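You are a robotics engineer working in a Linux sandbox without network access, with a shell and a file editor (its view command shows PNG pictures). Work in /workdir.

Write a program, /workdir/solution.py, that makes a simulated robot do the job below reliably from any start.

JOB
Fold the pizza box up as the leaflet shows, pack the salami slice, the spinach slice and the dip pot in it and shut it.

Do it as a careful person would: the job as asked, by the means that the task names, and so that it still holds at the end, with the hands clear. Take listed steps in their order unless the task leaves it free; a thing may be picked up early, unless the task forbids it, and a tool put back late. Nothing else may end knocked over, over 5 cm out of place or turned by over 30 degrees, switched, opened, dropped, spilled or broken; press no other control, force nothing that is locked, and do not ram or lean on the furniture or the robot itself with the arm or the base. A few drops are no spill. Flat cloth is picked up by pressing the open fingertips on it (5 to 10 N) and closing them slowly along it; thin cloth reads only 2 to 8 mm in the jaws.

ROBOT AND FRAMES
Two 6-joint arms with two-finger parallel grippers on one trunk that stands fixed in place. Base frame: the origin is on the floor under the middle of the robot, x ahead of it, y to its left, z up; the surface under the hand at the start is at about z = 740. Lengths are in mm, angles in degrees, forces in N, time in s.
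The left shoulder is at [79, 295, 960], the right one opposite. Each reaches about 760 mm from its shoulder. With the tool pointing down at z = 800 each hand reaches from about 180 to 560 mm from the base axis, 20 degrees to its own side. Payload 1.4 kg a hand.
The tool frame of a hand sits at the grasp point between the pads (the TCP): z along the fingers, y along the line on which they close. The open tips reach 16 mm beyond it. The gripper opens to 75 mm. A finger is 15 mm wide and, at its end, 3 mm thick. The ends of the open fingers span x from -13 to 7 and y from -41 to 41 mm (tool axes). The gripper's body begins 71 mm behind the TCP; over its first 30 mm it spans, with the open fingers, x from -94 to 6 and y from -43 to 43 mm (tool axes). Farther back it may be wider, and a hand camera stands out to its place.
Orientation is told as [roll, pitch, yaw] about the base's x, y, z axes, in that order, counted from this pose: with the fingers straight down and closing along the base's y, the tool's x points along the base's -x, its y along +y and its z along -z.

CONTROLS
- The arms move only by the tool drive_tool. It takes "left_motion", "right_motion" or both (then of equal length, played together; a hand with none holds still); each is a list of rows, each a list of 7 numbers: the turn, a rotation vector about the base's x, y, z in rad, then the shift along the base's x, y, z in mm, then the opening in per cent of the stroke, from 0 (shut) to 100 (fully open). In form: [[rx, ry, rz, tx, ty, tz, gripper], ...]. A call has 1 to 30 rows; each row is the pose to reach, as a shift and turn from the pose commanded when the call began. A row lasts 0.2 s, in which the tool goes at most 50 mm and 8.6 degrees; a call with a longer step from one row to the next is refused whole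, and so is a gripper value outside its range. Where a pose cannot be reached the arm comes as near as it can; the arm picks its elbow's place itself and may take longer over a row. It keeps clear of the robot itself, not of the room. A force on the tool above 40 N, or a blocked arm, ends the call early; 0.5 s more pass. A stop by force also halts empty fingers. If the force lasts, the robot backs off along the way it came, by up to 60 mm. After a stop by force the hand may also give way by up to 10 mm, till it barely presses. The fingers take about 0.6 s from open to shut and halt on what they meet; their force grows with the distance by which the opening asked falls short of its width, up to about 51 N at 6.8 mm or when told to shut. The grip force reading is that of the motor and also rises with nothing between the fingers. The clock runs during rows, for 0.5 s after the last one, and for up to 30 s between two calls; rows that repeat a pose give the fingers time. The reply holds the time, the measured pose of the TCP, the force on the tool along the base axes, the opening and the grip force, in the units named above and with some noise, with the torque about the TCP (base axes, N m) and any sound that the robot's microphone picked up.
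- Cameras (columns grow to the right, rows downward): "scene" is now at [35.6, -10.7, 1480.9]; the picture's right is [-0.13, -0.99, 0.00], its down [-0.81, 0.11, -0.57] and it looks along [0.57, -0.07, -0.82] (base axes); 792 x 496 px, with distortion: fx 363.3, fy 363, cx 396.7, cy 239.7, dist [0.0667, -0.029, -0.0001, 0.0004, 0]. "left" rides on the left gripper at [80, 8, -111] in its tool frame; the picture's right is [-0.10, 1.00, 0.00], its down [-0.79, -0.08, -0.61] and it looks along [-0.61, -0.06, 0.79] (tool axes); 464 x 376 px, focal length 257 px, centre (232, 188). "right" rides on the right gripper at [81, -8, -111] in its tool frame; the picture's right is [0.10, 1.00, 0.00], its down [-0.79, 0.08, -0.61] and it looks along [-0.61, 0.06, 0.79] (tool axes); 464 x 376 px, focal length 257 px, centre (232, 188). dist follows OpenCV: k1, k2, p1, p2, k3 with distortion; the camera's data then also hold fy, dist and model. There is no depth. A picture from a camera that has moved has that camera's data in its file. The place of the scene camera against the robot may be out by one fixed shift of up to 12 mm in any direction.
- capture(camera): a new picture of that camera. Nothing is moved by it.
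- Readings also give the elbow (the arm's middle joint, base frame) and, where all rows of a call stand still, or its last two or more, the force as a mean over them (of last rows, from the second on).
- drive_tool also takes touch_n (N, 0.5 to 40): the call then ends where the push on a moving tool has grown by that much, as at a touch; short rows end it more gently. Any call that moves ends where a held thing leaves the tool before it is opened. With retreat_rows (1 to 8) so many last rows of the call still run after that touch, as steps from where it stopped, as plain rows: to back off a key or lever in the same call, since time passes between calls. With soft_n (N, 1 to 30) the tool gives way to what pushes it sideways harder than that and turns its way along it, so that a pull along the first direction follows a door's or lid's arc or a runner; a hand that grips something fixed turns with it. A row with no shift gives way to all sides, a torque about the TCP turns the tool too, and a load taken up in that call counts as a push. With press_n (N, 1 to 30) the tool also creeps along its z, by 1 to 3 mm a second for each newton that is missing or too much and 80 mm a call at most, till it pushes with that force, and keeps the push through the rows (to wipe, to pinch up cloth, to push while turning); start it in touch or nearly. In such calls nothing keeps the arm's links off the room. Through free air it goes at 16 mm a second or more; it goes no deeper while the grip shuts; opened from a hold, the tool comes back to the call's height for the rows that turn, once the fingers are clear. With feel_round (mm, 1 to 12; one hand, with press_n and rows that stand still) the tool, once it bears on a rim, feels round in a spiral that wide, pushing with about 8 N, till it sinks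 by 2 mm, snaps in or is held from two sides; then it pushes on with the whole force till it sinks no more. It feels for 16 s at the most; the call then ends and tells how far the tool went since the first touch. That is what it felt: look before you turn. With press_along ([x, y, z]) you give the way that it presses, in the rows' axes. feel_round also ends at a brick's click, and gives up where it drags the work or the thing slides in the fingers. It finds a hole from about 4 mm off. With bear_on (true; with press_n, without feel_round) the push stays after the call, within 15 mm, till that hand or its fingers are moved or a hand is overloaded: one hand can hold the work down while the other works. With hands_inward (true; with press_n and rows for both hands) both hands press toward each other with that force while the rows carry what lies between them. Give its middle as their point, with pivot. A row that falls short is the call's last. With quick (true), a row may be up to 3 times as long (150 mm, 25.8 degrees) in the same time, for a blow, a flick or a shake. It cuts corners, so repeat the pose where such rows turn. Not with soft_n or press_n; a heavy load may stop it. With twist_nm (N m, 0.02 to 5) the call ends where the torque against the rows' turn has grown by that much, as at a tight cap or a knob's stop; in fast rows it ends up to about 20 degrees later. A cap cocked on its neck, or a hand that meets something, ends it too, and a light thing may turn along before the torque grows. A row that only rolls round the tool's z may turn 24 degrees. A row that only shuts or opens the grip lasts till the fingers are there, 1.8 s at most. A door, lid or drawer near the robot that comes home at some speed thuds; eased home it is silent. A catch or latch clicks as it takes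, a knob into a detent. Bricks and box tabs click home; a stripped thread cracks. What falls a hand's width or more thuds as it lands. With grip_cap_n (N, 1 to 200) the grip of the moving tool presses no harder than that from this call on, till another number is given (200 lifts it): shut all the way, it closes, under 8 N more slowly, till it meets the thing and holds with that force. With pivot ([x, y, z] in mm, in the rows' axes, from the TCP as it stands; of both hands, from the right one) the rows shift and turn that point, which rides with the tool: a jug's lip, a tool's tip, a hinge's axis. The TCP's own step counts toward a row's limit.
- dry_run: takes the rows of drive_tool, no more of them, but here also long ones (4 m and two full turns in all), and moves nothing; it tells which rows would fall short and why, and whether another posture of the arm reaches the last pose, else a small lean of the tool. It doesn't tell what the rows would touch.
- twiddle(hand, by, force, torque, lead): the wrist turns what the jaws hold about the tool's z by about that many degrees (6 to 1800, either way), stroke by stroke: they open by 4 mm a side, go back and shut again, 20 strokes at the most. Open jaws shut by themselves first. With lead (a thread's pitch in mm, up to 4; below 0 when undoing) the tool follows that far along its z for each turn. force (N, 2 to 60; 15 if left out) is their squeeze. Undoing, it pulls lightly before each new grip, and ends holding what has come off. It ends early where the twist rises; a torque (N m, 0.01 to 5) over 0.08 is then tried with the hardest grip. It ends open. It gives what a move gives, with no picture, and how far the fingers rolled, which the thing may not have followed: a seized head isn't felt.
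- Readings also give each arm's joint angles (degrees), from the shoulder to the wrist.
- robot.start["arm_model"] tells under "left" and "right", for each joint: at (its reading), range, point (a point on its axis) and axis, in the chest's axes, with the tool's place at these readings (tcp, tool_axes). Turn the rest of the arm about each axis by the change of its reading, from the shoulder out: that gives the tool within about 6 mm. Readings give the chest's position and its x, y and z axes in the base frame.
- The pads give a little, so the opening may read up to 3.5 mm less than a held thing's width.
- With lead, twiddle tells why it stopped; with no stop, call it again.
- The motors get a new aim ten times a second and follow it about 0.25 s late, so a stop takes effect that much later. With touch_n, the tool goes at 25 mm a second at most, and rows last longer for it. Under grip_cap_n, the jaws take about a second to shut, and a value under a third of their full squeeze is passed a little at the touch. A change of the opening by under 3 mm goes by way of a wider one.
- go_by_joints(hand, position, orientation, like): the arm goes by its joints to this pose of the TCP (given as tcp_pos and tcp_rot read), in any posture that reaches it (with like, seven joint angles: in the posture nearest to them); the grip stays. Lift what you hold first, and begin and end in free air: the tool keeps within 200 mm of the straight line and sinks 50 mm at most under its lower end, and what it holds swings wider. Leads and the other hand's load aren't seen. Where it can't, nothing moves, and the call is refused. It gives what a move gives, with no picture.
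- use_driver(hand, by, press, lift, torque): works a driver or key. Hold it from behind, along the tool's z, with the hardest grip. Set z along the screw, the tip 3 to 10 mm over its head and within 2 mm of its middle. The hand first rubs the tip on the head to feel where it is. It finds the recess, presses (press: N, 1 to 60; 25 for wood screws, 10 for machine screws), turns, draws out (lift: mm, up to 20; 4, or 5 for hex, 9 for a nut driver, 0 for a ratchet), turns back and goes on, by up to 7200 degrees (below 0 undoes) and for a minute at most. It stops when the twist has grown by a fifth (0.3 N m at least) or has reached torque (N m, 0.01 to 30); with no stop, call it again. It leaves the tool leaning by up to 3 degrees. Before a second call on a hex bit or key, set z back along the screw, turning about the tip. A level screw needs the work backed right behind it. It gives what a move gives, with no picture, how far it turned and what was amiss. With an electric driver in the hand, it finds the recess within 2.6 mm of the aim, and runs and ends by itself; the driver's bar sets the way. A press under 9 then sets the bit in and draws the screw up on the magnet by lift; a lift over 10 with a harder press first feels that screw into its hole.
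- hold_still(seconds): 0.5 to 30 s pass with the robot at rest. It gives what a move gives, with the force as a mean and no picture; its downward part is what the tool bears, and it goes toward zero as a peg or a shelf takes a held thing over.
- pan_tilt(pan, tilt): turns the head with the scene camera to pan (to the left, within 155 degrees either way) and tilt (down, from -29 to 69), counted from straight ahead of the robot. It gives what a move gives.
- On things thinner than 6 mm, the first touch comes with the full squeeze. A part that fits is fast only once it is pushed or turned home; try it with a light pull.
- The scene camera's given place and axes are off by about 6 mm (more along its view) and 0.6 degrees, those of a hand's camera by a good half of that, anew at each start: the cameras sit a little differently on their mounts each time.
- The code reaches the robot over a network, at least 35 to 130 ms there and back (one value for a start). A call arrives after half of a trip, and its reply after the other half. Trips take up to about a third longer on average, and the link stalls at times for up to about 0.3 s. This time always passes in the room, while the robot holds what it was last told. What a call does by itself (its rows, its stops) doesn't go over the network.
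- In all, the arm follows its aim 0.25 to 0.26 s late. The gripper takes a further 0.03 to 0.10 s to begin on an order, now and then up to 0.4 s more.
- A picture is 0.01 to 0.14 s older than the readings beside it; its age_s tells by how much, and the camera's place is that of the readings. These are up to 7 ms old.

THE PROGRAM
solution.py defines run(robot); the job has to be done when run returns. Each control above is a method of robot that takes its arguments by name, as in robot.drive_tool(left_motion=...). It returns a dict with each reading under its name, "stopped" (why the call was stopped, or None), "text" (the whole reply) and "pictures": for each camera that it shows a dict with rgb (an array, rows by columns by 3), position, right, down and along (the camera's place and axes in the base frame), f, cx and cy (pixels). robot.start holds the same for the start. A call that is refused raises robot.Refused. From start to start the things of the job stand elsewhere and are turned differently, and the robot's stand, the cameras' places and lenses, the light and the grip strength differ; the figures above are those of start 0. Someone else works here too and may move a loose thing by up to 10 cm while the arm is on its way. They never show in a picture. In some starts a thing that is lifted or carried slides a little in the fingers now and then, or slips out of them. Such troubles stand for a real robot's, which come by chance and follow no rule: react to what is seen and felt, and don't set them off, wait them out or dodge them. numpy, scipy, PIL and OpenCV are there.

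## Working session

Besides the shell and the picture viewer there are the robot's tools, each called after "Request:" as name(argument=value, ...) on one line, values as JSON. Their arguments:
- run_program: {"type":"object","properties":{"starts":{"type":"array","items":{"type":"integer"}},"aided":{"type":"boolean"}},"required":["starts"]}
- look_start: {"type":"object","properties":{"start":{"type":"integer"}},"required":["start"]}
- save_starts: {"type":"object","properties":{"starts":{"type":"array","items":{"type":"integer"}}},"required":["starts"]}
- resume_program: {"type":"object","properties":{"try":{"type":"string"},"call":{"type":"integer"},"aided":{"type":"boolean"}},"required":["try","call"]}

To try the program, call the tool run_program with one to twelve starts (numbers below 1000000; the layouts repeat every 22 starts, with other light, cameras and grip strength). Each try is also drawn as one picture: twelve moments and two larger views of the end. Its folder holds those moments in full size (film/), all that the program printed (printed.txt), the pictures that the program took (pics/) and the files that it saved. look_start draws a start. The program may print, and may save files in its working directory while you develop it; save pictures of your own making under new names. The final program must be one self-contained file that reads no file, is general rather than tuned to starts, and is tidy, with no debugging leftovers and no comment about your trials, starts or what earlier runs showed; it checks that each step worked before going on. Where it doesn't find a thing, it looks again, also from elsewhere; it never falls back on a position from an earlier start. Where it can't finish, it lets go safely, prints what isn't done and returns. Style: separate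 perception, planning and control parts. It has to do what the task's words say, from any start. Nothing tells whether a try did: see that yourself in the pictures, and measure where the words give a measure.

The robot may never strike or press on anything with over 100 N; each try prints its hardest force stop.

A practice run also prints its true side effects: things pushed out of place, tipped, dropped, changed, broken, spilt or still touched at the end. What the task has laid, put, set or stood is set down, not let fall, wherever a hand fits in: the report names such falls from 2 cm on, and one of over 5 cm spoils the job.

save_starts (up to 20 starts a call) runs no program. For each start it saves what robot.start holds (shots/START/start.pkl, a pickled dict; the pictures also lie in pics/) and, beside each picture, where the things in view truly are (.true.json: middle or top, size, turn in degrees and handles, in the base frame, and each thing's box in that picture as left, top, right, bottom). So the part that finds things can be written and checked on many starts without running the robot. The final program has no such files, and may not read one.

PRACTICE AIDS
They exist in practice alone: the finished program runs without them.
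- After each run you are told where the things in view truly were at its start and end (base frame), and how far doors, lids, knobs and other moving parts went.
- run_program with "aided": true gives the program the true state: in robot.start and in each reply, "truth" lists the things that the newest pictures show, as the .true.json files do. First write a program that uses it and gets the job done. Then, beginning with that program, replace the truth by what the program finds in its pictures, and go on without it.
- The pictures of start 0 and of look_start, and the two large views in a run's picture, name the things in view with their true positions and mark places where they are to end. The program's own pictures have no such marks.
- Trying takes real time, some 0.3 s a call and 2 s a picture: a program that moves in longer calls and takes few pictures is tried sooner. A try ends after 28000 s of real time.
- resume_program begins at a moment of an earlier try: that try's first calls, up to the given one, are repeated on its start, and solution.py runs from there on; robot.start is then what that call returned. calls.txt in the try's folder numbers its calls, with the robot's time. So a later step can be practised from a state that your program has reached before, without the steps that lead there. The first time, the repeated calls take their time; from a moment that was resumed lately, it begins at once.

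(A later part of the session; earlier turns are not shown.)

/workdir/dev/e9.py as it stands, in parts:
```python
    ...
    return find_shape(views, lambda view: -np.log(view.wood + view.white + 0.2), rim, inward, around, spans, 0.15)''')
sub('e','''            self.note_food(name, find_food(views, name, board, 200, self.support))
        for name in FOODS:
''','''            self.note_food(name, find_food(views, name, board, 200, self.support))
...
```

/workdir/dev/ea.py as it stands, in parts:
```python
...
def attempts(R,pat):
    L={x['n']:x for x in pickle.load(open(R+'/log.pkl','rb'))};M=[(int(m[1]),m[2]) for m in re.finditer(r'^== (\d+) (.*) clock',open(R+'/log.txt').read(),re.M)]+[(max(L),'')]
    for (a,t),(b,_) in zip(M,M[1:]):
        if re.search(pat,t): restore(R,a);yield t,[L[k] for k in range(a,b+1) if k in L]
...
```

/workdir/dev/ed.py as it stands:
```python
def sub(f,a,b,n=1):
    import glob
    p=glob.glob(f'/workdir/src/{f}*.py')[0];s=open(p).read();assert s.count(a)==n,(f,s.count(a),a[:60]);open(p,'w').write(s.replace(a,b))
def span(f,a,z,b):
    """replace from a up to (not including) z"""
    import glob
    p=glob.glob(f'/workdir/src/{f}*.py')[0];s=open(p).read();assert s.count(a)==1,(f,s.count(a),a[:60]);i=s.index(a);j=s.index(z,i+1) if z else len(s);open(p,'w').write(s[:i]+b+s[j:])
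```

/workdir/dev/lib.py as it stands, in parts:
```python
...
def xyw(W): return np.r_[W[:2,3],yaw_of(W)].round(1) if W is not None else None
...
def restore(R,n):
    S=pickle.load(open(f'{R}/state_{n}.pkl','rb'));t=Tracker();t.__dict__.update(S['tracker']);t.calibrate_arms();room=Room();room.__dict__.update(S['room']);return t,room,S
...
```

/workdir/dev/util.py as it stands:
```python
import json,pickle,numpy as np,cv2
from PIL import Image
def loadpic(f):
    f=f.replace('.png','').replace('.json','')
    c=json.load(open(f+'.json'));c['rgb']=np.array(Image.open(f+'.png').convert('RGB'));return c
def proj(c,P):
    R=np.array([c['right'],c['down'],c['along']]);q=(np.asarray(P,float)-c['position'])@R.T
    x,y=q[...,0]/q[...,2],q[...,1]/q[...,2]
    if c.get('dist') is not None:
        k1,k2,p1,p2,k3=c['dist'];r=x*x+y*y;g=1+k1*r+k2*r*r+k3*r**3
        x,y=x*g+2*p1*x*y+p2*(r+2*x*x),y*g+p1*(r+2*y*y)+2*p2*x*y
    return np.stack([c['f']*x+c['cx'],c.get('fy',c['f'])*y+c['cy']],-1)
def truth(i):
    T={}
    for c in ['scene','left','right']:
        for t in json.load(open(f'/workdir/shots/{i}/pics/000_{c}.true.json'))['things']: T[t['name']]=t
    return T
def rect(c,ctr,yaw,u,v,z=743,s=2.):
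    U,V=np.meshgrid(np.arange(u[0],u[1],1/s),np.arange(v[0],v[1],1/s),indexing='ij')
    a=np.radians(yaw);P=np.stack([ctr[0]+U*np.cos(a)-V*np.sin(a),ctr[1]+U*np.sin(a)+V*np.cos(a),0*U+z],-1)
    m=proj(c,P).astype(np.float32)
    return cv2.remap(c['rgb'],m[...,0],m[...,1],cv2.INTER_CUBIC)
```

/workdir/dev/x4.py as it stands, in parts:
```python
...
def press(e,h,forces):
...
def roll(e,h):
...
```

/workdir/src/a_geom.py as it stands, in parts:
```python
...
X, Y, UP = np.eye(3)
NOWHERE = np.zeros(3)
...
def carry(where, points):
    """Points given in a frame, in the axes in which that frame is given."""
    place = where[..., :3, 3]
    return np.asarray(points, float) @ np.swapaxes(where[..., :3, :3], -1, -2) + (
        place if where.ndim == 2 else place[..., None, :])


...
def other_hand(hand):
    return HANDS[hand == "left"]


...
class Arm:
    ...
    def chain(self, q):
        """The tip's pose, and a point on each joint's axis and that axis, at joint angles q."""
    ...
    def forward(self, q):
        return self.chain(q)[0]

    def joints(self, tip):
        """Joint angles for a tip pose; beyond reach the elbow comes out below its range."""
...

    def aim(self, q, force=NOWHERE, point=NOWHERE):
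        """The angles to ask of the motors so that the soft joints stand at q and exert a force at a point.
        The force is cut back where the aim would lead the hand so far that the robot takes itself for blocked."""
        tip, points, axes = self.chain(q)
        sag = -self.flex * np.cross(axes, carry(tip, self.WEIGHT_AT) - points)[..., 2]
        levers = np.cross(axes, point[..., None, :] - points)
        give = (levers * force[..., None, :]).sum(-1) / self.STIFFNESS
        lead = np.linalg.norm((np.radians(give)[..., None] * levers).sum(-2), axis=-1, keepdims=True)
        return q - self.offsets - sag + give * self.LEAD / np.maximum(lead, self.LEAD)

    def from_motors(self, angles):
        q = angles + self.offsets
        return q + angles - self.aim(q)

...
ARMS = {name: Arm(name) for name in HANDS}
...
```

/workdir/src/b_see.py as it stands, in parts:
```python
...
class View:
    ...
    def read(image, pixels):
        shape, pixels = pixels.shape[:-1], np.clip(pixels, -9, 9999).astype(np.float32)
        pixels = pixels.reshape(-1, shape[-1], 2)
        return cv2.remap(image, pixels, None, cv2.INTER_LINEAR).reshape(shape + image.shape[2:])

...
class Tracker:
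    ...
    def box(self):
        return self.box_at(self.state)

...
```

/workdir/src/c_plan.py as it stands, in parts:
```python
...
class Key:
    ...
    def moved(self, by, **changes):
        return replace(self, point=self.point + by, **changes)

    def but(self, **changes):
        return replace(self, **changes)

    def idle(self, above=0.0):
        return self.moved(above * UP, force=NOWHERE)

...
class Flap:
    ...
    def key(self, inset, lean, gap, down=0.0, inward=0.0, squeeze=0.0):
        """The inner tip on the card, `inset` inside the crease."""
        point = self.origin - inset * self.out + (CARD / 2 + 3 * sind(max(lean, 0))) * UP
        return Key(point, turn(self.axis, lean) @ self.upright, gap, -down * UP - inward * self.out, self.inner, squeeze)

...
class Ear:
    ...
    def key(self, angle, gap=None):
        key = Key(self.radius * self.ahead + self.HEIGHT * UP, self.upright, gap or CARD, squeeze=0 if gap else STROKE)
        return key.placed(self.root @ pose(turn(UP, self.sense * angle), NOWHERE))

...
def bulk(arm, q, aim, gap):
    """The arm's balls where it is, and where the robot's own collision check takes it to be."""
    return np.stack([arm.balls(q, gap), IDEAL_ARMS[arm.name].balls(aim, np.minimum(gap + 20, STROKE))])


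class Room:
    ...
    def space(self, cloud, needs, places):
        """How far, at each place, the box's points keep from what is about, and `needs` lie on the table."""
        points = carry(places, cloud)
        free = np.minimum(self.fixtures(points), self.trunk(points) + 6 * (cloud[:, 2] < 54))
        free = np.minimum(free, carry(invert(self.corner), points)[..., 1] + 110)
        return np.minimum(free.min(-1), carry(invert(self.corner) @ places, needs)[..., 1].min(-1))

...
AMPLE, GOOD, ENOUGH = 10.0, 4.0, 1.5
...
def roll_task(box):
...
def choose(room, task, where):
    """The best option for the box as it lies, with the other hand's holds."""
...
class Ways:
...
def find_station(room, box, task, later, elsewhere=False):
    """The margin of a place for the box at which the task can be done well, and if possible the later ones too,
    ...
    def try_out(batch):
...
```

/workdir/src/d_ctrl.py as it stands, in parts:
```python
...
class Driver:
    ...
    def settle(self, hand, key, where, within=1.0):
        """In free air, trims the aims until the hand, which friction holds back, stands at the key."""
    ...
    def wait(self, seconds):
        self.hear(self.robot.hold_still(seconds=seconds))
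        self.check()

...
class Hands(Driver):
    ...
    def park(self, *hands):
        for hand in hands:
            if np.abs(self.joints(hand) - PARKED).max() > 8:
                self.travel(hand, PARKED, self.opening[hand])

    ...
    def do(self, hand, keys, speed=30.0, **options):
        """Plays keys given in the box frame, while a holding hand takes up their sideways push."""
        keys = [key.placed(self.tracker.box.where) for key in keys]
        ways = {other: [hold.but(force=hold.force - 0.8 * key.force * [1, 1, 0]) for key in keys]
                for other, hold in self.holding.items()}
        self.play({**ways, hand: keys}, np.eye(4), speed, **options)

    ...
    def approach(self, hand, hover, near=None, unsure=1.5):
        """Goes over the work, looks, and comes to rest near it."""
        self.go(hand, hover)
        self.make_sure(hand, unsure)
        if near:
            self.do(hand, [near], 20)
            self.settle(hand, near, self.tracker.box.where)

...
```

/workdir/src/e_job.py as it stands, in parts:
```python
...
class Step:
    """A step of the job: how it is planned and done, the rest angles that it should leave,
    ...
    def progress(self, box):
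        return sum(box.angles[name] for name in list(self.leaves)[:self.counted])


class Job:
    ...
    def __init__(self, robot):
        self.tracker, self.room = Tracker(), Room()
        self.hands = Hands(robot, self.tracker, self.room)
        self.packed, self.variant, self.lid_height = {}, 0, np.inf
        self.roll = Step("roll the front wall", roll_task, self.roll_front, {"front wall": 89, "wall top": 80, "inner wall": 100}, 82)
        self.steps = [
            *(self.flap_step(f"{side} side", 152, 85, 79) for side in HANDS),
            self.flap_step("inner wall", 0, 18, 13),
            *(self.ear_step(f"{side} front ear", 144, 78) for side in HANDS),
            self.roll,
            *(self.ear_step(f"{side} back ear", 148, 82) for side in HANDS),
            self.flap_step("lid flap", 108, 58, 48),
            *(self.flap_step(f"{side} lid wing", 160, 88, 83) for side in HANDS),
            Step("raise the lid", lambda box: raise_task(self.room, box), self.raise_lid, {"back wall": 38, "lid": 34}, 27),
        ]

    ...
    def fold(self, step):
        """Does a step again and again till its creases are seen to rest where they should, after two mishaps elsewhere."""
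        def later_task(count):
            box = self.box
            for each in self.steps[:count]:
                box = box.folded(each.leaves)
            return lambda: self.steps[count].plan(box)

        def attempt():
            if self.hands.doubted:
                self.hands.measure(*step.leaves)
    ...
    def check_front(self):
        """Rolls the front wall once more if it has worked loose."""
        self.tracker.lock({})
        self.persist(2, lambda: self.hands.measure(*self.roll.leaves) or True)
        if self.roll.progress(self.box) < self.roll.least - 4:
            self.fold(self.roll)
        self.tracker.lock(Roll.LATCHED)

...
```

```bash
cd /workdir; sed -n 345,374p src/c_plan.py; sed -n 620,741p src/c_plan.py; grep -n "LEAD" src/*.py
```

```text
def box_distance(points, low, high):
    """The signed distance from points to a block whose sides run along the axes."""
    outside = [np.maximum(a - points[..., k], points[..., k] - b) for k, (a, b) in enumerate(zip(low, high))]
    return np.sqrt(sum(np.maximum(each, 0) ** 2 for each in outside)) + np.minimum(functools.reduce(np.maximum, outside), 0)


def clearance(middles, radii, obstacles):
    """The least distance from each set of balls to obstacles given as rows of x, y, z and radius."""
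    if not len(obstacles):
        return np.full(middles.shape[:-2], np.inf)
    parts = np.array_split(middles.reshape(-1, 3), 1 + middles.size * len(obstacles) // 600000)
    distances = np.concatenate([(cdist(part, obstacles[:, :3]) - obstacles[:, 3]).min(1) for part in parts])
    return (distances.reshape(middles.shape[:-1]) - radii).min(-1)


def obstacles_of(middles, radii=0.0):
    return np.concatenate([middles, (middles[..., 0] * 0 + radii)[..., None]], -1).reshape(-1, 4)


def postures(arm, keys, where):
    """Joint angles, motor aims and gaps for keys given in the frame `where` (or in each of many frames)."""
    q = arm.joints(where[..., None, :, :] @ np.array([key.tip() for key in keys]))
    forces = np.array([key.force for key in keys]) @ np.swapaxes(where[..., :3, :3], -1, -2)
    return q, arm.aim(q, forces, carry(where, [key.point for key in keys])), np.array([key.gap for key in keys])


def bulk(arm, q, aim, gap):
    """The arm's balls where it is, and where the robot's own collision check takes it to be."""
    return np.stack([arm.balls(q, gap), IDEAL_ARMS[arm.name].balls(aim, np.minimum(gap + 20, STROKE))])

def best_hold(room, hand, holds, where, others, at_last):
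    """The best of the other hand's holds, which it leaves with `at_last` about, and its margin.
    Upright fingers and a short lead hold most firmly."""
    arm, stages = ARMS[hand], list(zip(*(hold.outline() for hold in holds)))
    margins = np.min([room.margins(hand, keys, where, others) for keys in stages], 0)
    margins = np.minimum(margins, room.margins(hand, [key.idle(70) for key in stages[0]], where, at_last))
    q, aim, _ = postures(arm, stages[0], where)
    leads = np.linalg.norm((arm.forward(aim) - arm.forward(q))[:, :3, 3], axis=1)
    best = np.argmax(np.minimum(margins, AMPLE + 2) - 3 * ramp(leads, 90, 125) - [5 * np.hypot(*key.axes[:2, 2]) for key in stages[0]])
    return holds[best], margins[best]


def choose(room, task, where):
    """The best option for the box as it lies, with the other hand's holds."""
    options = [replace(option, margin=room.rate(option.hand, option.keys, where[None])[0]) for option in task.options]
    options.sort(key=Option.score, reverse=True)
    best, lid = replace(options[0], margin=-np.inf), obstacles_of(carry(where, task.cloud[task.cloud[:, 2] > 110]))
    for option in options[:10 if task.helps else 80]:
        if option.score() > best.score() and option.margin > 0:
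            arm = ARMS[option.hand]
            for holds, part in task.helps:
                balls = bulk(arm, *postures(arm, option.keys[part], where))
                swept, at_last = obstacles_of(balls, arm.radii), obstacles_of(balls[:, -1], arm.radii)
                hold, margin = best_hold(room, other_hand(option.hand), holds, where, np.vstack([swept, lid]), at_last)
                option.holds, option.margin = (*option.holds, hold), min(option.margin, margin)
            if task.check:
                option.margin = min(option.margin, task.check(option, where))
            best = max(best, option, key=Option.score)
    return best


def slide_path(start, goal):
    return np.array([between(start, goal, share) for share in np.linspace(0, 1, 9)])


class Ways:
    """The places of a grid to which the box can be slid, and the shortest free ways there."""

    GRID = on_table(*grid(range(210, 600, 20), range(-260, 380, 20), range(0, 360, 10)).T)

    def __init__(self, room, box):
        self.room, self.cloud = room, box.cloud()
        places = np.concatenate([[box.where], self.GRID])
        space = np.concatenate([room.space(self.cloud[::3], BEARING[:4] / 2, part) for part in np.array_split(places, 20)])
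        free = space >= min(space[0] - 1, 3)
        self.places = places[free]
        tree = KDTree(np.column_stack([self.places[:, :2, 3], 115 * self.places[:, :2, 0]]))
        lengths = tree.sparse_distance_matrix(tree, 36).multiply(1 + 3 * ramp(space[free], 20, 3))
        self.before = dijkstra(lengths, indices=0, return_predecessors=True)[1]

    def first_leg(self, index):
        """The farthest place on the way to a place that one straight slide reaches, or None."""
        while index > 0:
            space = self.room.space(self.cloud, BEARING[:4] / 2, slide_path(self.places[0], self.places[index]))
            if space.min() > min(space[0], space[-1], 10) - 4 or self.before[index] == 0:
                return self.places[index]
            index = self.before[index]
        return None


def find_station(room, box, task, later, elsewhere=False):
    """The margin of a place for the box at which the task can be done well, and if possible the later ones too,
    and where to slide the box next on the way there. Far places count only if no near one will do."""
    def ratings(task, places):
        return np.max([option.score(room.rate(option.hand, option.keys, places)) for option in task.options], 0)

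    def try_out(batch):
        scores = merits[batch] + ratings(task, places[batch])
        best = np.argsort(-scores)[:150]
        batch, scores, tried = batch[best], scores[best], []
        for other, weight in zip(later, (0.12, 0.05)):
            scores += weight * (ratings(other, places[batch]) - 30 * (room.space(other.cloud[::4], other.needs, places[batch]) < 8))
        while len(tried) < 12 and scores.max(initial=-np.inf) > -100 and not (tried and tried[-1][0] > GOOD + 3):
            index = batch[scores.argmax()]
            leg = ways.first_leg(index)
            if leg is not None:
                tried.append((choose(room, task, places[index]).margin, leg))
            offsets = invert(places[index]) @ places[batch]
            scores[scores.argmax()] = -np.inf
            scores -= 3 * (np.hypot(offsets[:, 0, 3], offsets[:, 1, 3]) + 2 * np.abs(yaw_of(offsets)) < 50)
        return tried

    ways = Ways(room, box)
    places, moves = ways.places, invert(box.where) @ ways.places
    effort = np.hypot(moves[:, 0, 3], moves[:, 1, 3]) / 150 + np.abs(yaw_of(moves)) / 40
    effort += 20 * elsewhere * (effort < 0.6)
    effort += 6 * ramp((places[:, :3, 1] * unit(room.things["board"][0][:3, 3] - places[:, :3, 3])).sum(1), -0.3, 0.5)
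    effort += 8 * ramp(clearance(carry(places, task.cloud[::12]), 0, task.shuns), 30, 10)
    space = np.where(ways.before >= 0, room.space(task.cloud[::4], task.needs, places), -np.inf)
    merits, order = np.minimum(space, 30) / 6 - effort, np.argsort(effort)
    free, found = order[space[order] > np.clip(np.sort(space)[-60:][0], 4, 12)], [(-np.inf, None)]
    for batch in (free[:700], free[700::1 + len(free) // 1000]):
        if len(batch) and max(margin for margin, _ in found) < ENOUGH + 1:
            found += try_out(batch)
    return max(found, key=lambda pair: pair[0])


def plan_slide(room, box, goal):
    """A hand, its hold on the box, and as much of the way to the goal as it can take the box.
    The jaws pinch a side that stands, or else two spread fingertips press on the floor."""
    path = slide_path(box.where, goal)
    cloud, keys = box.cloud(), []
    for side in ("left side", "right side"):
        if box.angles[side] > 70:
            flaps = [Flap(side, facing, tilt, slide) for facing in (1, -1) for tilt in range(-24, 25, 12) for slide in (-40, 0, 40)]
            slant = turn(PANELS[side].axis, box.angles[side] - 90)
            keys += clear_of(cloud[cloud[:, 2] > 66], [Key(flap.origin + slant @ (30 * UP), slant @ flap.upright, 24, squeeze=STROKE)
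                                                       for flap in flaps])
    keys = keys or clear_of(standing(box), [
        Key(spot, pointing(heading, tilt, 0), 60, -10 * UP) for spot in grid((-45, 0, 45), (-45, 0, 45), [CARD])
        for heading in range(0, 360, 20) for tilt in (-15, 0, 15, 30)])
    choices = []
    for hand in HANDS:
        margins = np.minimum(room.margins(hand, keys, path), room.margins(hand, [key.idle(70) for key in keys], path))
        margins = np.minimum.accumulate(margins)
        for key, column in zip(keys, margins.T):
            count = int((column > GOOD).sum())
            choices.append((8 * count + min(column[count - 1], AMPLE) - 8 * np.hypot(*key.axes[:2, 2]), count, hand, key))
    _, count, hand, key = max(choices, key=lambda choice: choice[0])
    return hand, key, path[:count]


src/a_geom.py:148:    STIFFNESS, LEAD = np.radians([80, 80, 80, 10, 10, 10.0]) * 1000, 105.0
src/a_geom.py:219:        return q - self.offsets - sag + give * self.LEAD / np.maximum(lead, self.LEAD)
```

```bash
cd /workdir/dev; cp -r ../src /tmp/src_098; grep -n "heard" ../src/*.py | cut -c1-140; cat > e10.py <<'EOF'
exec(open('ed.py').read())
span('a','''    def aim(self, q, force=NOWHERE''','''    def from_motors''','''    def give(self, chain, force, point):
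        """How far the soft joints yield to a force at a point, and the share of this force that the arm can exert:
        the aim must not lead the hand so far that the robot takes itself for blocked."""
        _, points, axes = chain
        levers = np.cross(axes, point[..., None, :] - points)
        give = (levers * force[..., None, :]).sum(-1) / self.STIFFNESS
        lead = np.linalg.norm((np.radians(give)[..., None] * levers).sum(-2), axis=-1)
        return give, self.LEAD / np.maximum(lead, self.LEAD)

    def aim(self, q, force=NOWHERE, point=NOWHERE):
        """The angles to ask of the motors so that the joints stand at q and exert a force at a point."""
        tip, points, axes = chain = self.chain(q)
        sag = -self.flex * np.cross(axes, carry(tip, self.WEIGHT_AT) - points)[..., 2]
        give, share = self.give(chain, force, point)
        return q - self.offsets - sag + give * share[..., None]

''')
sub('c','''    Upright fingers and a short lead hold most firmly."""''','''    Upright fingers and a short lead hold most firmly; an arm stretched too far to press fully is a last resort."""')
sub('c','''    leads = np.linalg.norm((arm.forward(aim)''','''    _, share = arm.give(arm.chain(q), *loads(stages[0], where))
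    margins = np.minimum(margins, np.interp(share, [0.5, 0.85, 1], [ENOUGH, GOOD, 2 * AMPLE]))
    leads = np.linalg.norm((arm.forward(aim)''')
span('c','''def postures(arm''','''def bulk(''','''def loads(keys, where):
    """The forces of keys given in the frame `where`, and the points at which they act."""
    forces = np.array([key.force for key in keys]) @ np.swapaxes(where[..., :3, :3], -1, -2)
    return forces, carry(where, [key.point for key in keys])


def postures(arm, keys, where):
    """Joint angles, motor aims and gaps for keys given in the frame `where` (or in each of many frames)."""
    q = arm.joints(where[..., None, :, :] @ np.array([key.tip() for key in keys]))
    return q, arm.aim(q, *loads(keys, where)), np.array([key.gap for key in keys])


''')
sub('c','[x, -91, 54.0]','[x, -90, 54.0]')
sub('d','''self.robot, self.reply, self.heard = robot, robot.start, ""''','''self.robot, self.reply, self.clicks = robot, robot.start, 0''')
sub('d','''        self.heard += reply["text"]''','''        self.clicks += reply["text"].count("click")''')
sub('e','''if "click" not in self.hands.heard:  #''','''if self.hands.clicks < 2:  #''')
sub('e','''        hands.heard = ""
''','''        hands.clicks = 0
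''')
span('e','''        hands.approach(helper, press.idle(50)''','''    def raise_lid''','''        self.press_tabs(helper, press)
        hands.park(helper)
        hands.do(hand, roll.leave, 12)

    def press_tabs(self, hand, press):
        """Presses on the rolled wall harder and harder, and then a little to either side, till both tabs click home."""
        hands = self.hands
        hands.approach(hand, press.idle(50), unsure=4)
        for spot in (press, press.moved(3 * Y), press.moved(-3 * Y)):
            hands.do(hand, [spot.idle(8)], 20)
            hands.settle(hand, spot.idle(8), self.box.where)
            for force in (0, 4, 8, 14, 18, 22, 25, 28, 30, 31, 32):
                if hands.clicks < 2:
                    hands.do(hand, [spot.but(force=-force * UP)], 8)
                    hands.wait(0.5 + force / 10)
            hands.do(hand, [spot.idle(), spot.idle(40)], 15)
            if hands.clicks >= 2:
                break

''')
sub('e','''        """Does a step again and again till its creases are seen to rest where they should, after two mishaps elsewhere."""''',
'''        """Does a step again and again till its creases are seen to rest where they should,
        or nearly there at the last attempts. After two mishaps it is done elsewhere."""''')
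sub('e','''            return step.progress(self.box) >= step.least

        self.variant, mishaps = 0, []
''','''            return step.progress(self.box) >= step.least - 5 * (next(attempts_left) <= 4)

        self.variant, mishaps, attempts_left = 0, [], itertools.count(step.attempts, -1)
''')
EOF
./py e10.py; grep -n "itertools" ../src/*.py | cut -c1-120; cat pm.py; cat > rp.py <<'EOF'
exec(open('lib.py').read())
import re
jobs=[]
for R in sorted(glob.glob('/workdir/runs/09[78]_start*')):
    for n in re.findall(r'== (\d+) roll',open(R+'/log.txt').read())[:3]: jobs.append((R,int(n)))
for R,n in jobs[int(sys.argv[1])::2]:
    t,room,S=restore(R,n);box=t.box;task=roll_task(box);t0=time.time()
    def info(o,W):
        if not o.holds: return o.hand,round(o.margin,1)
        arm=ARMS[other_hand(o.hand)];q,_,_=postures(arm,list(o.holds),W)
        return o.hand,round(float(o.margin),1),arm.give(arm.chain(q),*loads(list(o.holds),W))[1]
    o=choose(room,task,box.where);fits=room.space(task.cloud,task.needs,box.where)
    out=[R[-12:],n,xyw(box.where),'fits %.0f'%fits,*info(o,box.where)]
    if o.margin<GOOD or fits<=2:
        m,g=find_station(room,box,task,[]);out+=['-> %.1f'%m,xyw(g),*info(choose(room,task,g),g)]
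    print(*out,'%.0fs'%(time.time()-t0),flush=True)
EOF
(timeout 540 ./py rp.py 0 > /tmp/a.txt 2>&1 &  timeout 540 ./py rp.py 1 > /tmp/b.txt 2>&1; wait); sort /tmp/a.txt /tmp/b.txt
```

```text
../src/d_ctrl.py:24:        self.robot, self.reply, self.heard = robot, robot.start, ""
../src/d_ctrl.py:105:        self.heard += reply["text"]
../src/e_job.py:231:                if "click" not in self.hands.heard:  # the wall stands by friction alone
../src/e_job.py:274:        hands.heard = ""
../src/e_job.py:288:            if hands.heard.count("click") < 2:
../src/a_geom.py:11:import itertools
../src/c_plan.py:826:        for slot, yaw in itertools.product(slots, range(0, 360, 20 if round_ else 180)):
"""planner mock with oracle perception: python3 pm.py START..."""
from lib import *
import traceback,lib
from k0 import Rt,rpy,Ro,margin as kmargin
class Mock:
    class Refused(Exception): pass
    def __init__(s,st): s.start=dict(st);s.o=dict(st);s.n=0;s.rows=0;s.notes=[]
    def out(s,text=''): s.n+=1;s.o=dict(s.o,text=text,stopped=None);return s.o
    def drive_tool(s,**k):
        for h in HANDS:
            if h+'_motion' in k:
                p,R=np.array(s.o[h+'_tcp_pos']),Rt(s.o[h+'_tcp_rot']);s.o=dict(s.o);rows=np.array(k[h+'_motion']);s.rows+=len(rows)
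                P=pose(Ro.from_rotvec(rows[:,:3]).as_matrix()@R,p+rows[:,3:6])@TIP;m=IDEAL_ARMS[h].slack(IDEAL_ARMS[h].joints(P)).min();r=rows[-1]
                if m<0: LINE.append('UNREACH%s%.1f%s'%(h[0],m,'/'.join(f.name for f in traceback.extract_stack()[-7:-3])))
                s.o[h+'_tcp_pos']=list(p+r[3:6]);s.o[h+'_tcp_rot']=list(rpy(Ro.from_rotvec(r[:3]).as_matrix()@R));was=s.o[h+'_finger_gap'];s.o[h+'_finger_gap']=r[6]*.75
                if was==50 and r[6]==0: s.o[h+'_finger_gap']=50
                elif len(rows)==1 and r[6]==0 and was>0: s.o[h+'_finger_gap']=50 if k.get('grip_cap_n') else 3
        return s.out()
    def hold_still(s,**k): return s.out('click click')
def say(*a): print(*a,flush=True)
def oracle(i,seed=0):
    T=FIX[i][1];st=pickle.load(open(f'/workdir/shots/{i}/start.pkl','rb'));m=Mock(st);job=Job(m);W=lambda t,h=0,dy=0:on_table(*t['centre'][:2],t['yaw']+dy,h);dice=np.random.default_rng(seed)
    def survey():
        job.tracker.expect(Box(W(T['pizza box'])));job.room.furnish(*FIX[i][0])
        for n in FOODS: job.room.things[n]=(W(T[n],10,-90),FOODS[n])
        job.hands.park(*HANDS)
    class V:
        def __init__(s,h): s.camera=job.hands.tip(h)@shift([80,0,-127])
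        def hide(s,p): pass
    done=set()
    def follow(views,names):
        b=job.box
        if len(names)==1 and b.angles[names[0]]>50 and names[0] not in done and 'ear' not in names[0]: done.add(names[0]);b=b.folded({names[0]:36})
        if names==('back wall','lid') and b.angles['lid']<60: b=b.folded({'back wall':33,'lid':30})
        if 'lid flap' not in names or len(names)==1: b=replace(b,where=b.where@on_table(*dice.normal(0,[3,3,1.2]),-TABLE))
        job.tracker.expect(b);return True
    job.survey=survey;job.locate=lambda n:0;job.hands.snap=V;job.tracker.follow=follow;job.tracker.refine=lambda *v:True;job.tracker.prepare=lambda v:v
    route=job.room.route
    def rt(arm,a,b,gap,others):
        way=route(arm,a,b,gap,others);mm=job.room.margin(arm,way,arm.aim(way),gap,others)
        if mm.min()<-3: LINE.append('ROUTE%.0f(%.0f,%.0f)%s'%(mm.min(),mm[0],mm[-1],'/'.join(f.name for f in traceback.extract_stack()[-4:-2])))
        return way
    job.room.route=rt
    return job,m
FIX=pickle.load(open('/workdir/dev/fix2.pkl','rb'))
lib.find_food=lambda v,n,around,*a:around
lib.print=lambda *a:LINE.append('"%s"'%a)
def watch(name,show):
    f=globals()[name]
    def g(*a,**k):
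        t0=time.time();r=f(*a,**k);LINE.append(show(r,a));return r
    setattr(lib,name,g)
LINE=[]
watch('find_station',lambda r,a:'ST%.0f'%r[0]+('' if r[1] is None else '[%d,%d,%d]'%tuple(xyw(r[1]).round())))
watch('plan_slide',lambda r,a:'SL%s%d%s'%(r[0][0],len(r[2]),'p' if r[1].squeeze else ''))
watch('relay_task',lambda r,a:'RELAY%d'%len(r.options))
if __name__=='__main__':
  for i in map(int,sys.argv[1:]):
    job,m=oracle(i%22,i);f=job.fold;p=job.pack;t0=time.time()
    def fold(step): LINE.append('|'+''.join(w[0] for w in step.title.split()[2:])+':');f(step)
    def pack(n): LINE.append('|'+n[:3]+':');return p(n)
    job.fold,job.pack=fold,pack;ar=job.arrange
    def arrange(*a):
        r=ar(*a);LINE.append('%s%.0f'%(r.hand[0],r.margin) if r else 'NONE');return r
    job.arrange=arrange
    try: job.run()
    except Exception: traceback.print_exc()
    say(i,' '.join(LINE).replace('(0s)','').replace('(1s)',''),'calls',m.n,'rows',m.rows,'t',round(time.time()-t0));LINE.clear()
                                                    ~~~~^^^^^^^^^^^^^
                                                    ~~~~^^^^^^^^^^^^^
                                           ^^^^^^^^
                                           ^^^^^^^^
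    out=[R[-12:],n,xyw(box.where),'fits %.0f'%fits,*info(o,box.where)]
    out=[R[-12:],n,xyw(box.where),'fits %.0f'%fits,*info(o,box.where)]
    return o.hand,round(float(o.margin),1),arm.give(arm.chain(q),*loads(list(o.holds),W))[1]
    return o.hand,round(float(o.margin),1),arm.give(arm.chain(q),*loads(list(o.holds),W))[1]
  File "/workdir/dev/rp.py", line 11, in info
  File "/workdir/dev/rp.py", line 11, in info
  File "/workdir/dev/rp.py", line 13, in <module>
  File "/workdir/dev/rp.py", line 13, in <module>
AttributeError: 'Arm' object has no attribute 'give'
AttributeError: 'Arm' object has no attribute 'give'
Traceback (most recent call last):
Traceback (most recent call last):  File "/workdir/dev/e10.py", line 19
SyntaxError: invalid syntax. Perhaps you forgot a comma?
```

```bash
cd /workdir/dev; python3 - <<'EOF'
s=open('e10.py').read()
s=s.replace('is a last resort."""\')','is a last resort."""\'\'\')')
open('e10.py','w').write(s)
EOF
./py e10.py && (timeout 540 ./py rp.py 0 > /tmp/a.txt 2>&1 &  timeout 540 ./py rp.py 1 > /tmp/b.txt 2>&1; wait); sort /tmp/a.txt /tmp/b.txt
```

```text
/097_start88 263 [327.2 192.6  39.8] fits 20 right 8.3 [1. 1.] 2s
/097_start89 306 [396.5 217.1  50.5] fits 45 left -inf -> 7.9 [330. 140.  30.] right 7.9 [1. 1.] 14s
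/097_start91 332 [350.8 184.8  40.9] fits 25 right 5.5 [1. 1.] 1s
/097_start92 358 [311.1 161.2  39.8] fits 16 right 4.4 [1. 1.] 1s
/097_start93 333 [330.9 220.3  59.7] fits 20 left -inf -> 10.8 [330. 200.  30.] right 10.8 [1. 1.] 6s
/097_start96 270 [356.4 161.9  40.5] fits 41 right 8.7 [1.   0.89] 2s
/097_start97 516 [309.5 140.5  20.2] fits 0 right 1.8 [1. 1.] -> 9.8 [330. 140.  30.] right 9.8 [1. 1.] 21s
/097_start99 287 [350.7 146.1  25.2] fits 27 right 5.4 [1.   0.93] 3s
097_start102 318 [328.4 120.7  30. ] fits 26 right 8.7 [1. 1.] 5s
097_start103 336 [327.8  66.7  24.4] fits 33 right 2.7 [1. 1.] -> 7.1 [330. 120.  20.] right 7.1 [1. 1.] 31s
097_start108 327 [329.  120.3  30.5] fits 26 right 8.1 [1. 1.] 4s
098_start112 345 [356.5 152.3  50.1] fits 37 right 8.2 [1. 1.] 1s
098_start116 362 [329.1 158.4  40.5] fits 19 right 9.0 [1. 1.] 3s
098_start117 299 [311.6 189.9  48.7] fits 14 right 6.6 [1. 1.] 1s
098_start117 356 [314.5 192.5  49. ] fits 16 left -1.6 [1. 1.] -> 4.3 [310. 100.  40.] right 4.3 [1. 1.] 47s
098_start117 424 [370.7 204.4  89.7] fits 24 left 1.8 [1.   0.54] -> 7.0 [330. 120.  30.] right 7.0 [1. 1.] 50s
098_start120 341 [356.2 148.6  50.1] fits 35 right 2.7 [1. 1.] -> 9.8 [310. 140.  30.] right 9.8 [1. 1.] 16s
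098_start122 308 [352.3 143.8  41. ] fits 37 right 8.2 [1. 1.] 2s
098_start123 346 [352.3 101.4  30.1] fits 38 right 3.8 [1. 1.] -> 11.2 [330. 160.  30.] right 11.2 [1. 1.] 24s
098_start124 345 [332.4 139.7  41. ] fits 21 right 7.3 [1. 1.] 3s
098_start126 329 [356.1  98.8   0.6] fits 43 right -0.8 [1. 1.] -> 5.4 [390. 140.   0.] right 5.4 [1.   0.91] 84s
098_start127 293 [395.1 201.7  49.8] fits 55 left -inf -> 8.4 [330. 140.  20.] right 8.4 [1. 1.] 19s
098_start128 317 [332.   79.1  29.9] fits 21 right 6.3 [1. 1.] 6s
098_start129 315 [329.8  63.   39.7] fits 21 right 5.7 [1. 1.] 3s
098_start131 297 [360.6 231.5  64.3] fits 41 left -inf -> 7.1 [330. 200.  40.] right 7.1 [1. 1.] 9s
098_start131 350 [326.9 228.7  31.4] fits 28 left -1.7 [0.55 0.5 ] -> -0.5 [370. 180.  30.] left -0.5 [1.   0.79] 50s
```

```bash
cd /workdir; sed -n '/^class Panel/,$p' src/a_geom.py; sed -n '/^class Carry/,$p' src/c_plan.py
```

```text
class Panel:
    """A convex panel of the flat blank: its crease's middle, the way out from it, and its outline."""

    def __init__(self, parent, crease, out, outline):
        self.parent = parent
        self.crease, self.out = np.array([*crease, CARD / 2]), np.array([*out, 0.0])
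        self.axis = np.cross(self.out, UP)
        self.corners = np.array([(x, y, CARD / 2) for x, y in outline])
        self.length = ((self.corners - self.crease) @ self.out).max()
        edges = np.roll(self.corners, -1, 0) - self.corners
        self.middles = self.corners + edges / 2
        self.normals = np.vstack([unit(np.cross(edges, UP)), UP, -UP])
        self.levels = np.r_[(self.normals[:-2] * self.corners).sum(1), CARD, 0]
        self.cut = np.zeros(len(self.levels), bool)
        counts = (np.linalg.norm(edges, axis=1) / 4).astype(int)
        edge = np.repeat(np.arange(len(edges)), counts)
        shares = np.concatenate([(np.arange(count) + 0.5) / count for count in counts])
        self.rim, self.rim_way = self.corners[edge] + shares[:, None] * edges[edge], unit(edges[edge])
        inner = self.corners.mean(0) + grid(*[np.arange(-60, 61, 30)] * 2, [0])
        self.spots = np.vstack([self.rim[::3], inner[self.outside(inner) < 0]])

    def outside(self, points):
        """About how far points lie outside the panel."""
        return (points @ self.normals.T - self.levels).max(-1)

    def meet(self, eye, rays):
        """How far along each ray it meets the panel, and on which of its faces."""
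        speeds = self.normals @ rays.T + 1e-9
        depths = (self.levels - self.normals @ eye)[:, None] / speeds
        entries = np.where(speeds < 0, depths, -np.inf)
        entry = entries.max(0)
        hit = (entry > 0) & (entry < np.where(speeds > 0, depths, np.inf).min(0))
        return np.where(hit, entry, np.inf), entries.argmax(0)


def blank():
    def whole(*half):
        return [*half, *((-x, y) for x, y in half[::-1])]

    panels = {
        "floor": Panel("", (0, 0), (1, 0), whole((91.5, -96.5), (91.5, 96.5))),
        "front wall": Panel("floor", (0, -96.5), (0, -1), whole((93, -145.5), (93, -96.5))),
        "wall top": Panel("front wall", (0, -145.5), (0, -1), whole((89, -152.5), (89, -145.5))),
        "inner wall": Panel("wall top", (0, -152.5), (0, -1), whole((86, -199.5), (89, -152.5))),
        "back wall": Panel("floor", (0, 96.5), (0, 1), whole((91.5, 96.5), (91.5, 145.5))),
        "lid": Panel("back wall", (0, 145.5), (0, 1), whole((87, 145.5), (87, 329))),
        "lid flap": Panel("lid", (0, 329), (0, 1), whole((82, 329), (71, 369))),
    }
    for name, s in (("right", 1), ("left", -1)):
        def mirror(*points):
            return [(s * x, y) for x, y in points][::s]

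        side = name + " side"
        panels[side] = Panel("floor", (s * 91.5, 0), (s, 0), mirror(
            (91.5, -93.5), (141, -93.5), (141, 93.5), (91.5, 93.5)))
        panels[name + " front ear"] = Panel(side, (s * 116, -93.5), (0, -1), mirror(
            (94, -93.5), (94, -153.5), (128, -153.5), (139.3, -133), (139.3, -93.5)))
        panels[name + " back ear"] = Panel(side, (s * 116, 93.5), (0, 1), mirror(
            (94, 93.5), (139.3, 93.5), (139.3, 128), (128, 148.5), (94, 148.5)))
        panels[name + " lid wing"] = Panel("lid", (s * 87, 250), (s, 0), mirror(
            (87, 148), (100, 154), (112, 167), (121, 181), (128, 196), (128, 308), (87, 322)))
        panels[name + " tab"] = Panel("inner wall", (s * 50, -199.5), (0, -1), mirror(
            (33, -199.5), (33, -202.3), (68, -202.3), (68, -199.5)))
    for name, panel in panels.items():
        joined = [other for key, other in panels.items() if other.parent == name or key == panel.parent]
        beyond = panel.middles + 0.4 * panel.normals[:-2]
        panel.cut[:-2] = np.min([other.outside(beyond) for other in joined], 0) > 0
    return panels


PANELS = blank()


@dataclass
class Box:
    """Where the box lies and how far each crease is folded."""
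    where: np.ndarray
    angles: dict = field(default_factory=lambda: dict.fromkeys(PANELS, 0.0))

    def folded(self, angles):
        return Box(self.where, {**self.angles, **angles})

    def sprung(self, names, share):
        return self.folded({name: share * self.angles[name] for name in names})

    def frames(self):
        """For each panel, the move from its place in the flat blank to its place in the box frame."""
        frames = {"": np.eye(4)}
        for name, panel in PANELS.items():
            frames[name] = frames[panel.parent]
            if self.angles[name]:
                frames[name] = frames[name] @ about(panel.crease, turn(panel.axis, self.angles[name]))
        del frames[""]
        return frames

    def cloud(self, names=PANELS):
        """Points on panels, in the box frame."""
        frames = self.frames()
        return np.vstack([carry(frames[name], PANELS[name].spots) for name in names])

    def meet(self, eye, rays, names=PANELS):
        """How far along each ray (box frame) it meets the box, and how white that looks there:
        1 on a lit face, 0.5 on one in shadow, 0 on a brown cut edge."""
        frames = self.frames()
        nearest, white = np.full(len(rays), np.inf), np.zeros(len(rays))
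        for name in names:
            panel, axes = PANELS[name], frames[name][:3, :3]
            depth, face = panel.meet(carry(invert(frames[name]), eye), rays @ axes)
            low = eye[2] + np.minimum(depth, 1e4) * rays[:, 2] < 10
            lit = (panel.normals @ axes[2])[face] > np.where(low, 0.5, -0.2)
            white = np.where(depth < nearest, ~panel.cut[face] * (0.5 + 0.5 * lit), white)
            nearest = np.minimum(depth, nearest)
        return nearest, white
class Carry:
    """A food is gripped across its width, carried level at a height, and set down in its slot in the box or on the board."""

    SLOTS = {"dip pot": [(0, -54)], "slice": [(-43, 29), (43, 29)]}

    def __init__(self, size, grasp, slot, lift=78.0):
        self.grasp, self.slot, self.lift, self.down = grasp, slot, lift, grasp.placed(slot)
        self.wide = grasp.opened()
        self.open = self.down.but(gap=size[0] + 8, squeeze=0)
        self.load = carry(invert(grasp.tip()), grid([-0.5, 0.5], np.linspace(-0.5, 0.5, 5), [0, 1]) * size)

    def outline(self):
        return [self.open, self.open.idle(self.lift)]

    def way(self, hand, food, goal):
        """From over the food to over its slot in the frame `goal`, turning only about the vertical."""
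        arm, first, last = ARMS[hand], self.grasp.placed(food), self.down.idle(self.lift).placed(goal)
        first, keys = first.idle(last.point[2] - first.point[2]), []
        for tip in arm.forward(np.linspace(arm.joints(first.tip()), arm.joints(last.tip()), 14)):
            spin = tip[:3, :3] @ first.axes.T
            yaw = atand(spin[1, 0] - spin[0, 1], spin[0, 0] + spin[1, 1])
            keys.append(first.but(point=np.r_[tip[:2, 3], last.point[2]], axes=turn(UP, yaw) @ first.axes))
        return keys

    def margin(self, room, hand, food, goal, walls):
        """The margin from the grip to the end of the way, with these points of the box's walls and lid about."""
        way, walls = self.way(hand, food, goal), obstacles_of(walls)
        load = clearance(carry(np.array([key.tip() for key in way]), self.load), 0, walls[walls[:, 2] > TABLE + self.lift])
        return min(room.margins(hand, [self.wide.placed(food), *way], np.eye(4), walls).min(), load.min() / 2)

    def takes_up(self, hand, food):
        """The large balls of the hand as it grips."""
        arm = ARMS[hand]
        balls = obstacles_of(arm.balls(arm.joints(food @ self.grasp.tip()), STROKE), arm.radii)[:len(arm.shape)]
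        return balls[balls[:, 3] >= 20]


def grasps_of(name, skews=(0,), shorts=(-15, 0, 15, 30)):
    """Ways to grip a food, in its own frame, and their costs. At a far slant the camera may need the fingers raised."""
    headings, shorts = (range(0, 360, 15), (0, 6)) if name == "dip pot" else ((0, 180), shorts)
    ways = grid(headings, skews, (-24, -12, 0, 10, 20, 28, 35, 41, 46, 51), (0, -5, 5, -10, 10), shorts, (0, 5))
    heights = np.interp(np.abs(ways[:, 2]), [0, 46], [3, 6]) + 28 * np.abs(sind(ways[:, 3])) + ways[:, 5]
    low = heights + 25 * np.abs(sind(ways[:, 3])) < FOODS[name][2] - 7.5
    grasps = [Key(np.array([-short, 0, height]), turn(UP, skew) @ turn(X, lean) @ pointing(0, tilt, 0),
                  FOODS[name][0] + 0.4 * abs(skew), squeeze=STROKE).placed(pose(turn(UP, 90 + heading), NOWHERE))
              for (heading, skew, tilt, lean, short, _), height in zip(ways[low], heights[low])]
    return grasps, np.abs(ways[low]) @ [0, 0.3, 0.08, 0.3, 0.12, 0.3]


def touches_of(name):
    """Ways to lay shut fingertips on top of a food, which reach farther than any grip, and their costs."""
    angles = grid(range(0, 360, 15), range(36, 77, 8), (-90, 90))
    return [Key(FOODS[name] * UP, pointing(*each), 0, -4 * UP) for each in angles], 0.08 * angles[:, 1]


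def reaching(room, name, grasps, costs, count):
    """The best of these grips by which either hand reaches a food where it lies, with their costs."""
    where, about_it = room.things[name][0], room.around(name)
    for hand in HANDS:
        margins = np.min([about_it.margins(hand, [grasp.opened().idle(above) for grasp in grasps], where) for above in (0, 60)], 0)
        scores = Option(hand, None, [], costs).score(margins)
        for index in np.argsort(-scores)[:count]:
            if margins[index] > ENOUGH:
                yield hand, grasps[index], AMPLE - scores[index]


def carry_task(room, box, name, options, goal=None):
    """The task of carrying a food by one of these options, into the box or else to a slot in the frame `goal`."""
    where, about_it, walls = room.things[name][0], room.around(name), standing(box)

    def check(option, place):
        return option.move.margin(about_it, option.hand, where, place if goal is None else goal, carry(place, walls))

    best = min(options, key=lambda option: option.cost, default=None)
    return Task(options, cloud_of(box), (), BEARING[:4] * 1.4, check, best.move.takes_up(best.hand, where) if best else ())


def pack_task(room, box, name, packed):
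    """Grips that reach a food, each with the free places in the box at which the hand fits."""
    round_, walls, options = name == "dip pot", standing(box), []
    slots = Carry.SLOTS[name if round_ else "slice"]
    for other in packed.keys() - {"dip pot"}:
        slots = [max(slots, key=lambda slot: np.hypot(*(packed[other][:2, 3] - slot)))]
    for hand, grasp, cost in reaching(room, name, *grasps_of(name), 6 if round_ else 16):
        for slot, yaw in itertools.product(slots, range(0, 360, 20 if round_ else 180)):
            move = Carry(FOODS[name], grasp, pose(turn(UP, yaw), [*slot, CARD]))
            if hand_room(hand, [move.open.idle(above) for above in (0, 30, 60)], walls, 2).min() > 0:
                options.append(Option(hand, move, move.outline(), cost))
    return carry_task(room, box, name, options)


def awkwardness(name, places):
    """The distance of a food from the arm that grips it best. A slice counts as farther if it lies across the way."""
    ways = np.array([(places[..., :3, 3] - arm.base)[..., :2] for arm in ARMS.values()])
    across = (unit(ways) * places[..., :2, 0]).sum(-1) * (name != "dip pot")
    return (np.linalg.norm(ways, axis=-1) + 130 * across ** 2).min(0)


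def relay_task(room, box, name):
    """Ways to take a far food to a handier place on the board: a slice is lifted, even in a skew grip, and the pot
    is drawn along by its lid. The box need only stay within reach and out of the way."""
    (where, size), board, about_it, options = room.things[name], room.things["board"][0], room.around(name), []
    if name == "dip pot":
        grasps, lift, farthest = touches_of(name), 0, 85
    else:
        grasps, lift, farthest = grasps_of(name, (0, -13, 13, -24, 24), (0, 20, 40)), 32, np.inf
    slots = on_table(*grid(range(-36, 37, 12), range(-96, 97, 12), range(0, 360, 10)).T, BOARD[2] - TABLE)
    moves = invert(where) @ board @ slots
    gains = awkwardness(name, where) - awkwardness(name, board @ slots) - 0.03 * np.abs(yaw_of(moves))
    gains *= about_it.fixtures(carry(board @ slots, rectangle(size, 10, 20)[0])).min(-1) > 20
    gains *= np.linalg.norm(moves[:, :3, 3], axis=1) < farthest
    for hand, grasp, cost in reaching(room, name, *grasps, 10):
        scores = gains * (about_it.rate(hand, [grasp.opened(), grasp.idle(60)], board @ slots) > GOOD + 1)
        if scores.max() > 15:
            move = Carry(size, grasp, slots[scores.argmax()], lift)
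            options += [Option(hand, move, [Key(70 * UP, pointing(heading, 0, 0), 0)], cost - scores.max() / 8)
                        for heading in range(0, 360, 120)]
    return carry_task(room, box, name, options, board)


def viewpoint(room, target, earlier, postures_now, obstacles):
    """A hand and its joint angles for a look at a point from afar, from another direction than the earlier looks."""
    ray = unit([-0.36, 0, 0.93])
    keys = [Key(target - axes @ (distance * ray + [80, 0, -127]), axes, STROKE) for distance in (290, 350)
            for heading in range(0, 360, 30) for tilt in (5, 20, 35) for roll in range(0, 360, 30)
            for axes in [pointing(heading, tilt, roll)] if (axes @ ray)[2] < -0.6]
    rays = np.array([key.axes @ ray for key in keys])
    scores = -rays[:, 2] * (5 if earlier else 25)
    for view in earlier:
        scores -= 30 * ramp(rays @ unit(target - view.camera[:3, 3]), cosd(45), 1)
    behind = target + rays * (TABLE - target[2] - 40) / rays[:, 2:]
    scores -= 8 * ramp(carry(invert(room.leaflet), behind)[:, 1], -80, 0)
    choices = []
    for hand in postures_now:
        q, aim, gaps = postures(ARMS[hand], keys, np.eye(4))
        margins = room.margin(ARMS[hand], q, aim, gaps, obstacles[hand])
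        total = scores + 5 * np.minimum(margins, 8) - np.abs(q - postures_now[hand]).max(-1) / 20
        choices.append((total.max(), hand, q[total.argmax()]))
    return max(choices, key=lambda choice: choice[0])[1:]
```

```bash
cd /workdir/dev; cat > e11.py <<'EOF'
exec(open('ed.py').read())
sub('c','    def try_out(batch):','    def try_out(batch, count):')
sub('c','''        while len(tried) < 12 and scores''','''        while len(tried) < count and scores''')
sub('c','''    for batch in (free[:700], free[700::1 + len(free) // 1000]):''','''    for count, batch in itertools.product((12, 45), (free[:700], free[700::1 + len(free) // 1000])):''')
sub('c','found += try_out(batch)','found += try_out(batch, count)')
sub('e','''        self.roll = Step("roll the front wall", roll_task, self.roll_front, {"front wall": 89, "wall top": 80, "inner wall": 100}, 82)''',
'''        self.roll = Step("roll the front wall", roll_task, self.roll_front,
                         {"front wall": 89, "wall top": 80, "inner wall": 100}, 72)''')
sub('e','self.roll.least - 4:','self.roll.least:')
EOF
./py e11.py; sed -i 's/^for R,n in jobs\[int(sys.argv\[1\])::2\]:/for R,n in [j for j in jobs if j[1] in (350,356,495,552,608)][int(sys.argv[1])::2]:/; s/\[:3\]: jobs/[:6]: jobs/' rp.py;  (timeout 400 ./py rp.py 0 > /tmp/a.txt 2>&1 &  timeout 400 ./py rp.py 1 > /tmp/b.txt 2>&1; wait); sort /tmp/a.txt /tmp/b.txt
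```

```text
098_start117 356 [314.5 192.5  49. ] fits 16 left -1.6 [1. 1.] -> 4.3 [310. 100.  40.] right 4.3 [1. 1.] 46s
098_start117 495 [332.9 243.8  91. ] fits 34 left 1.6 [1.   0.52] -> 7.0 [330. 120.  30.] right 7.0 [1. 1.] 44s
098_start117 552 [322.3 248.5  92. ] fits 31 left 1.6 [1.   0.52] -> 10.2 [350.  80.  60.] right 10.2 [1. 1.] 65s
098_start117 608 [315.2 252.3  91.2] fits 27 left 1.7 [0.89 0.54] -> 3.4 [310. 180.  70.] left 3.4 [1.   0.77] 37s
098_start131 350 [326.9 228.7  31.4] fits 28 left -1.7 [0.55 0.5 ] -> 4.2 [370. 240.  30.] right 4.2 [1. 1.] 149s
```

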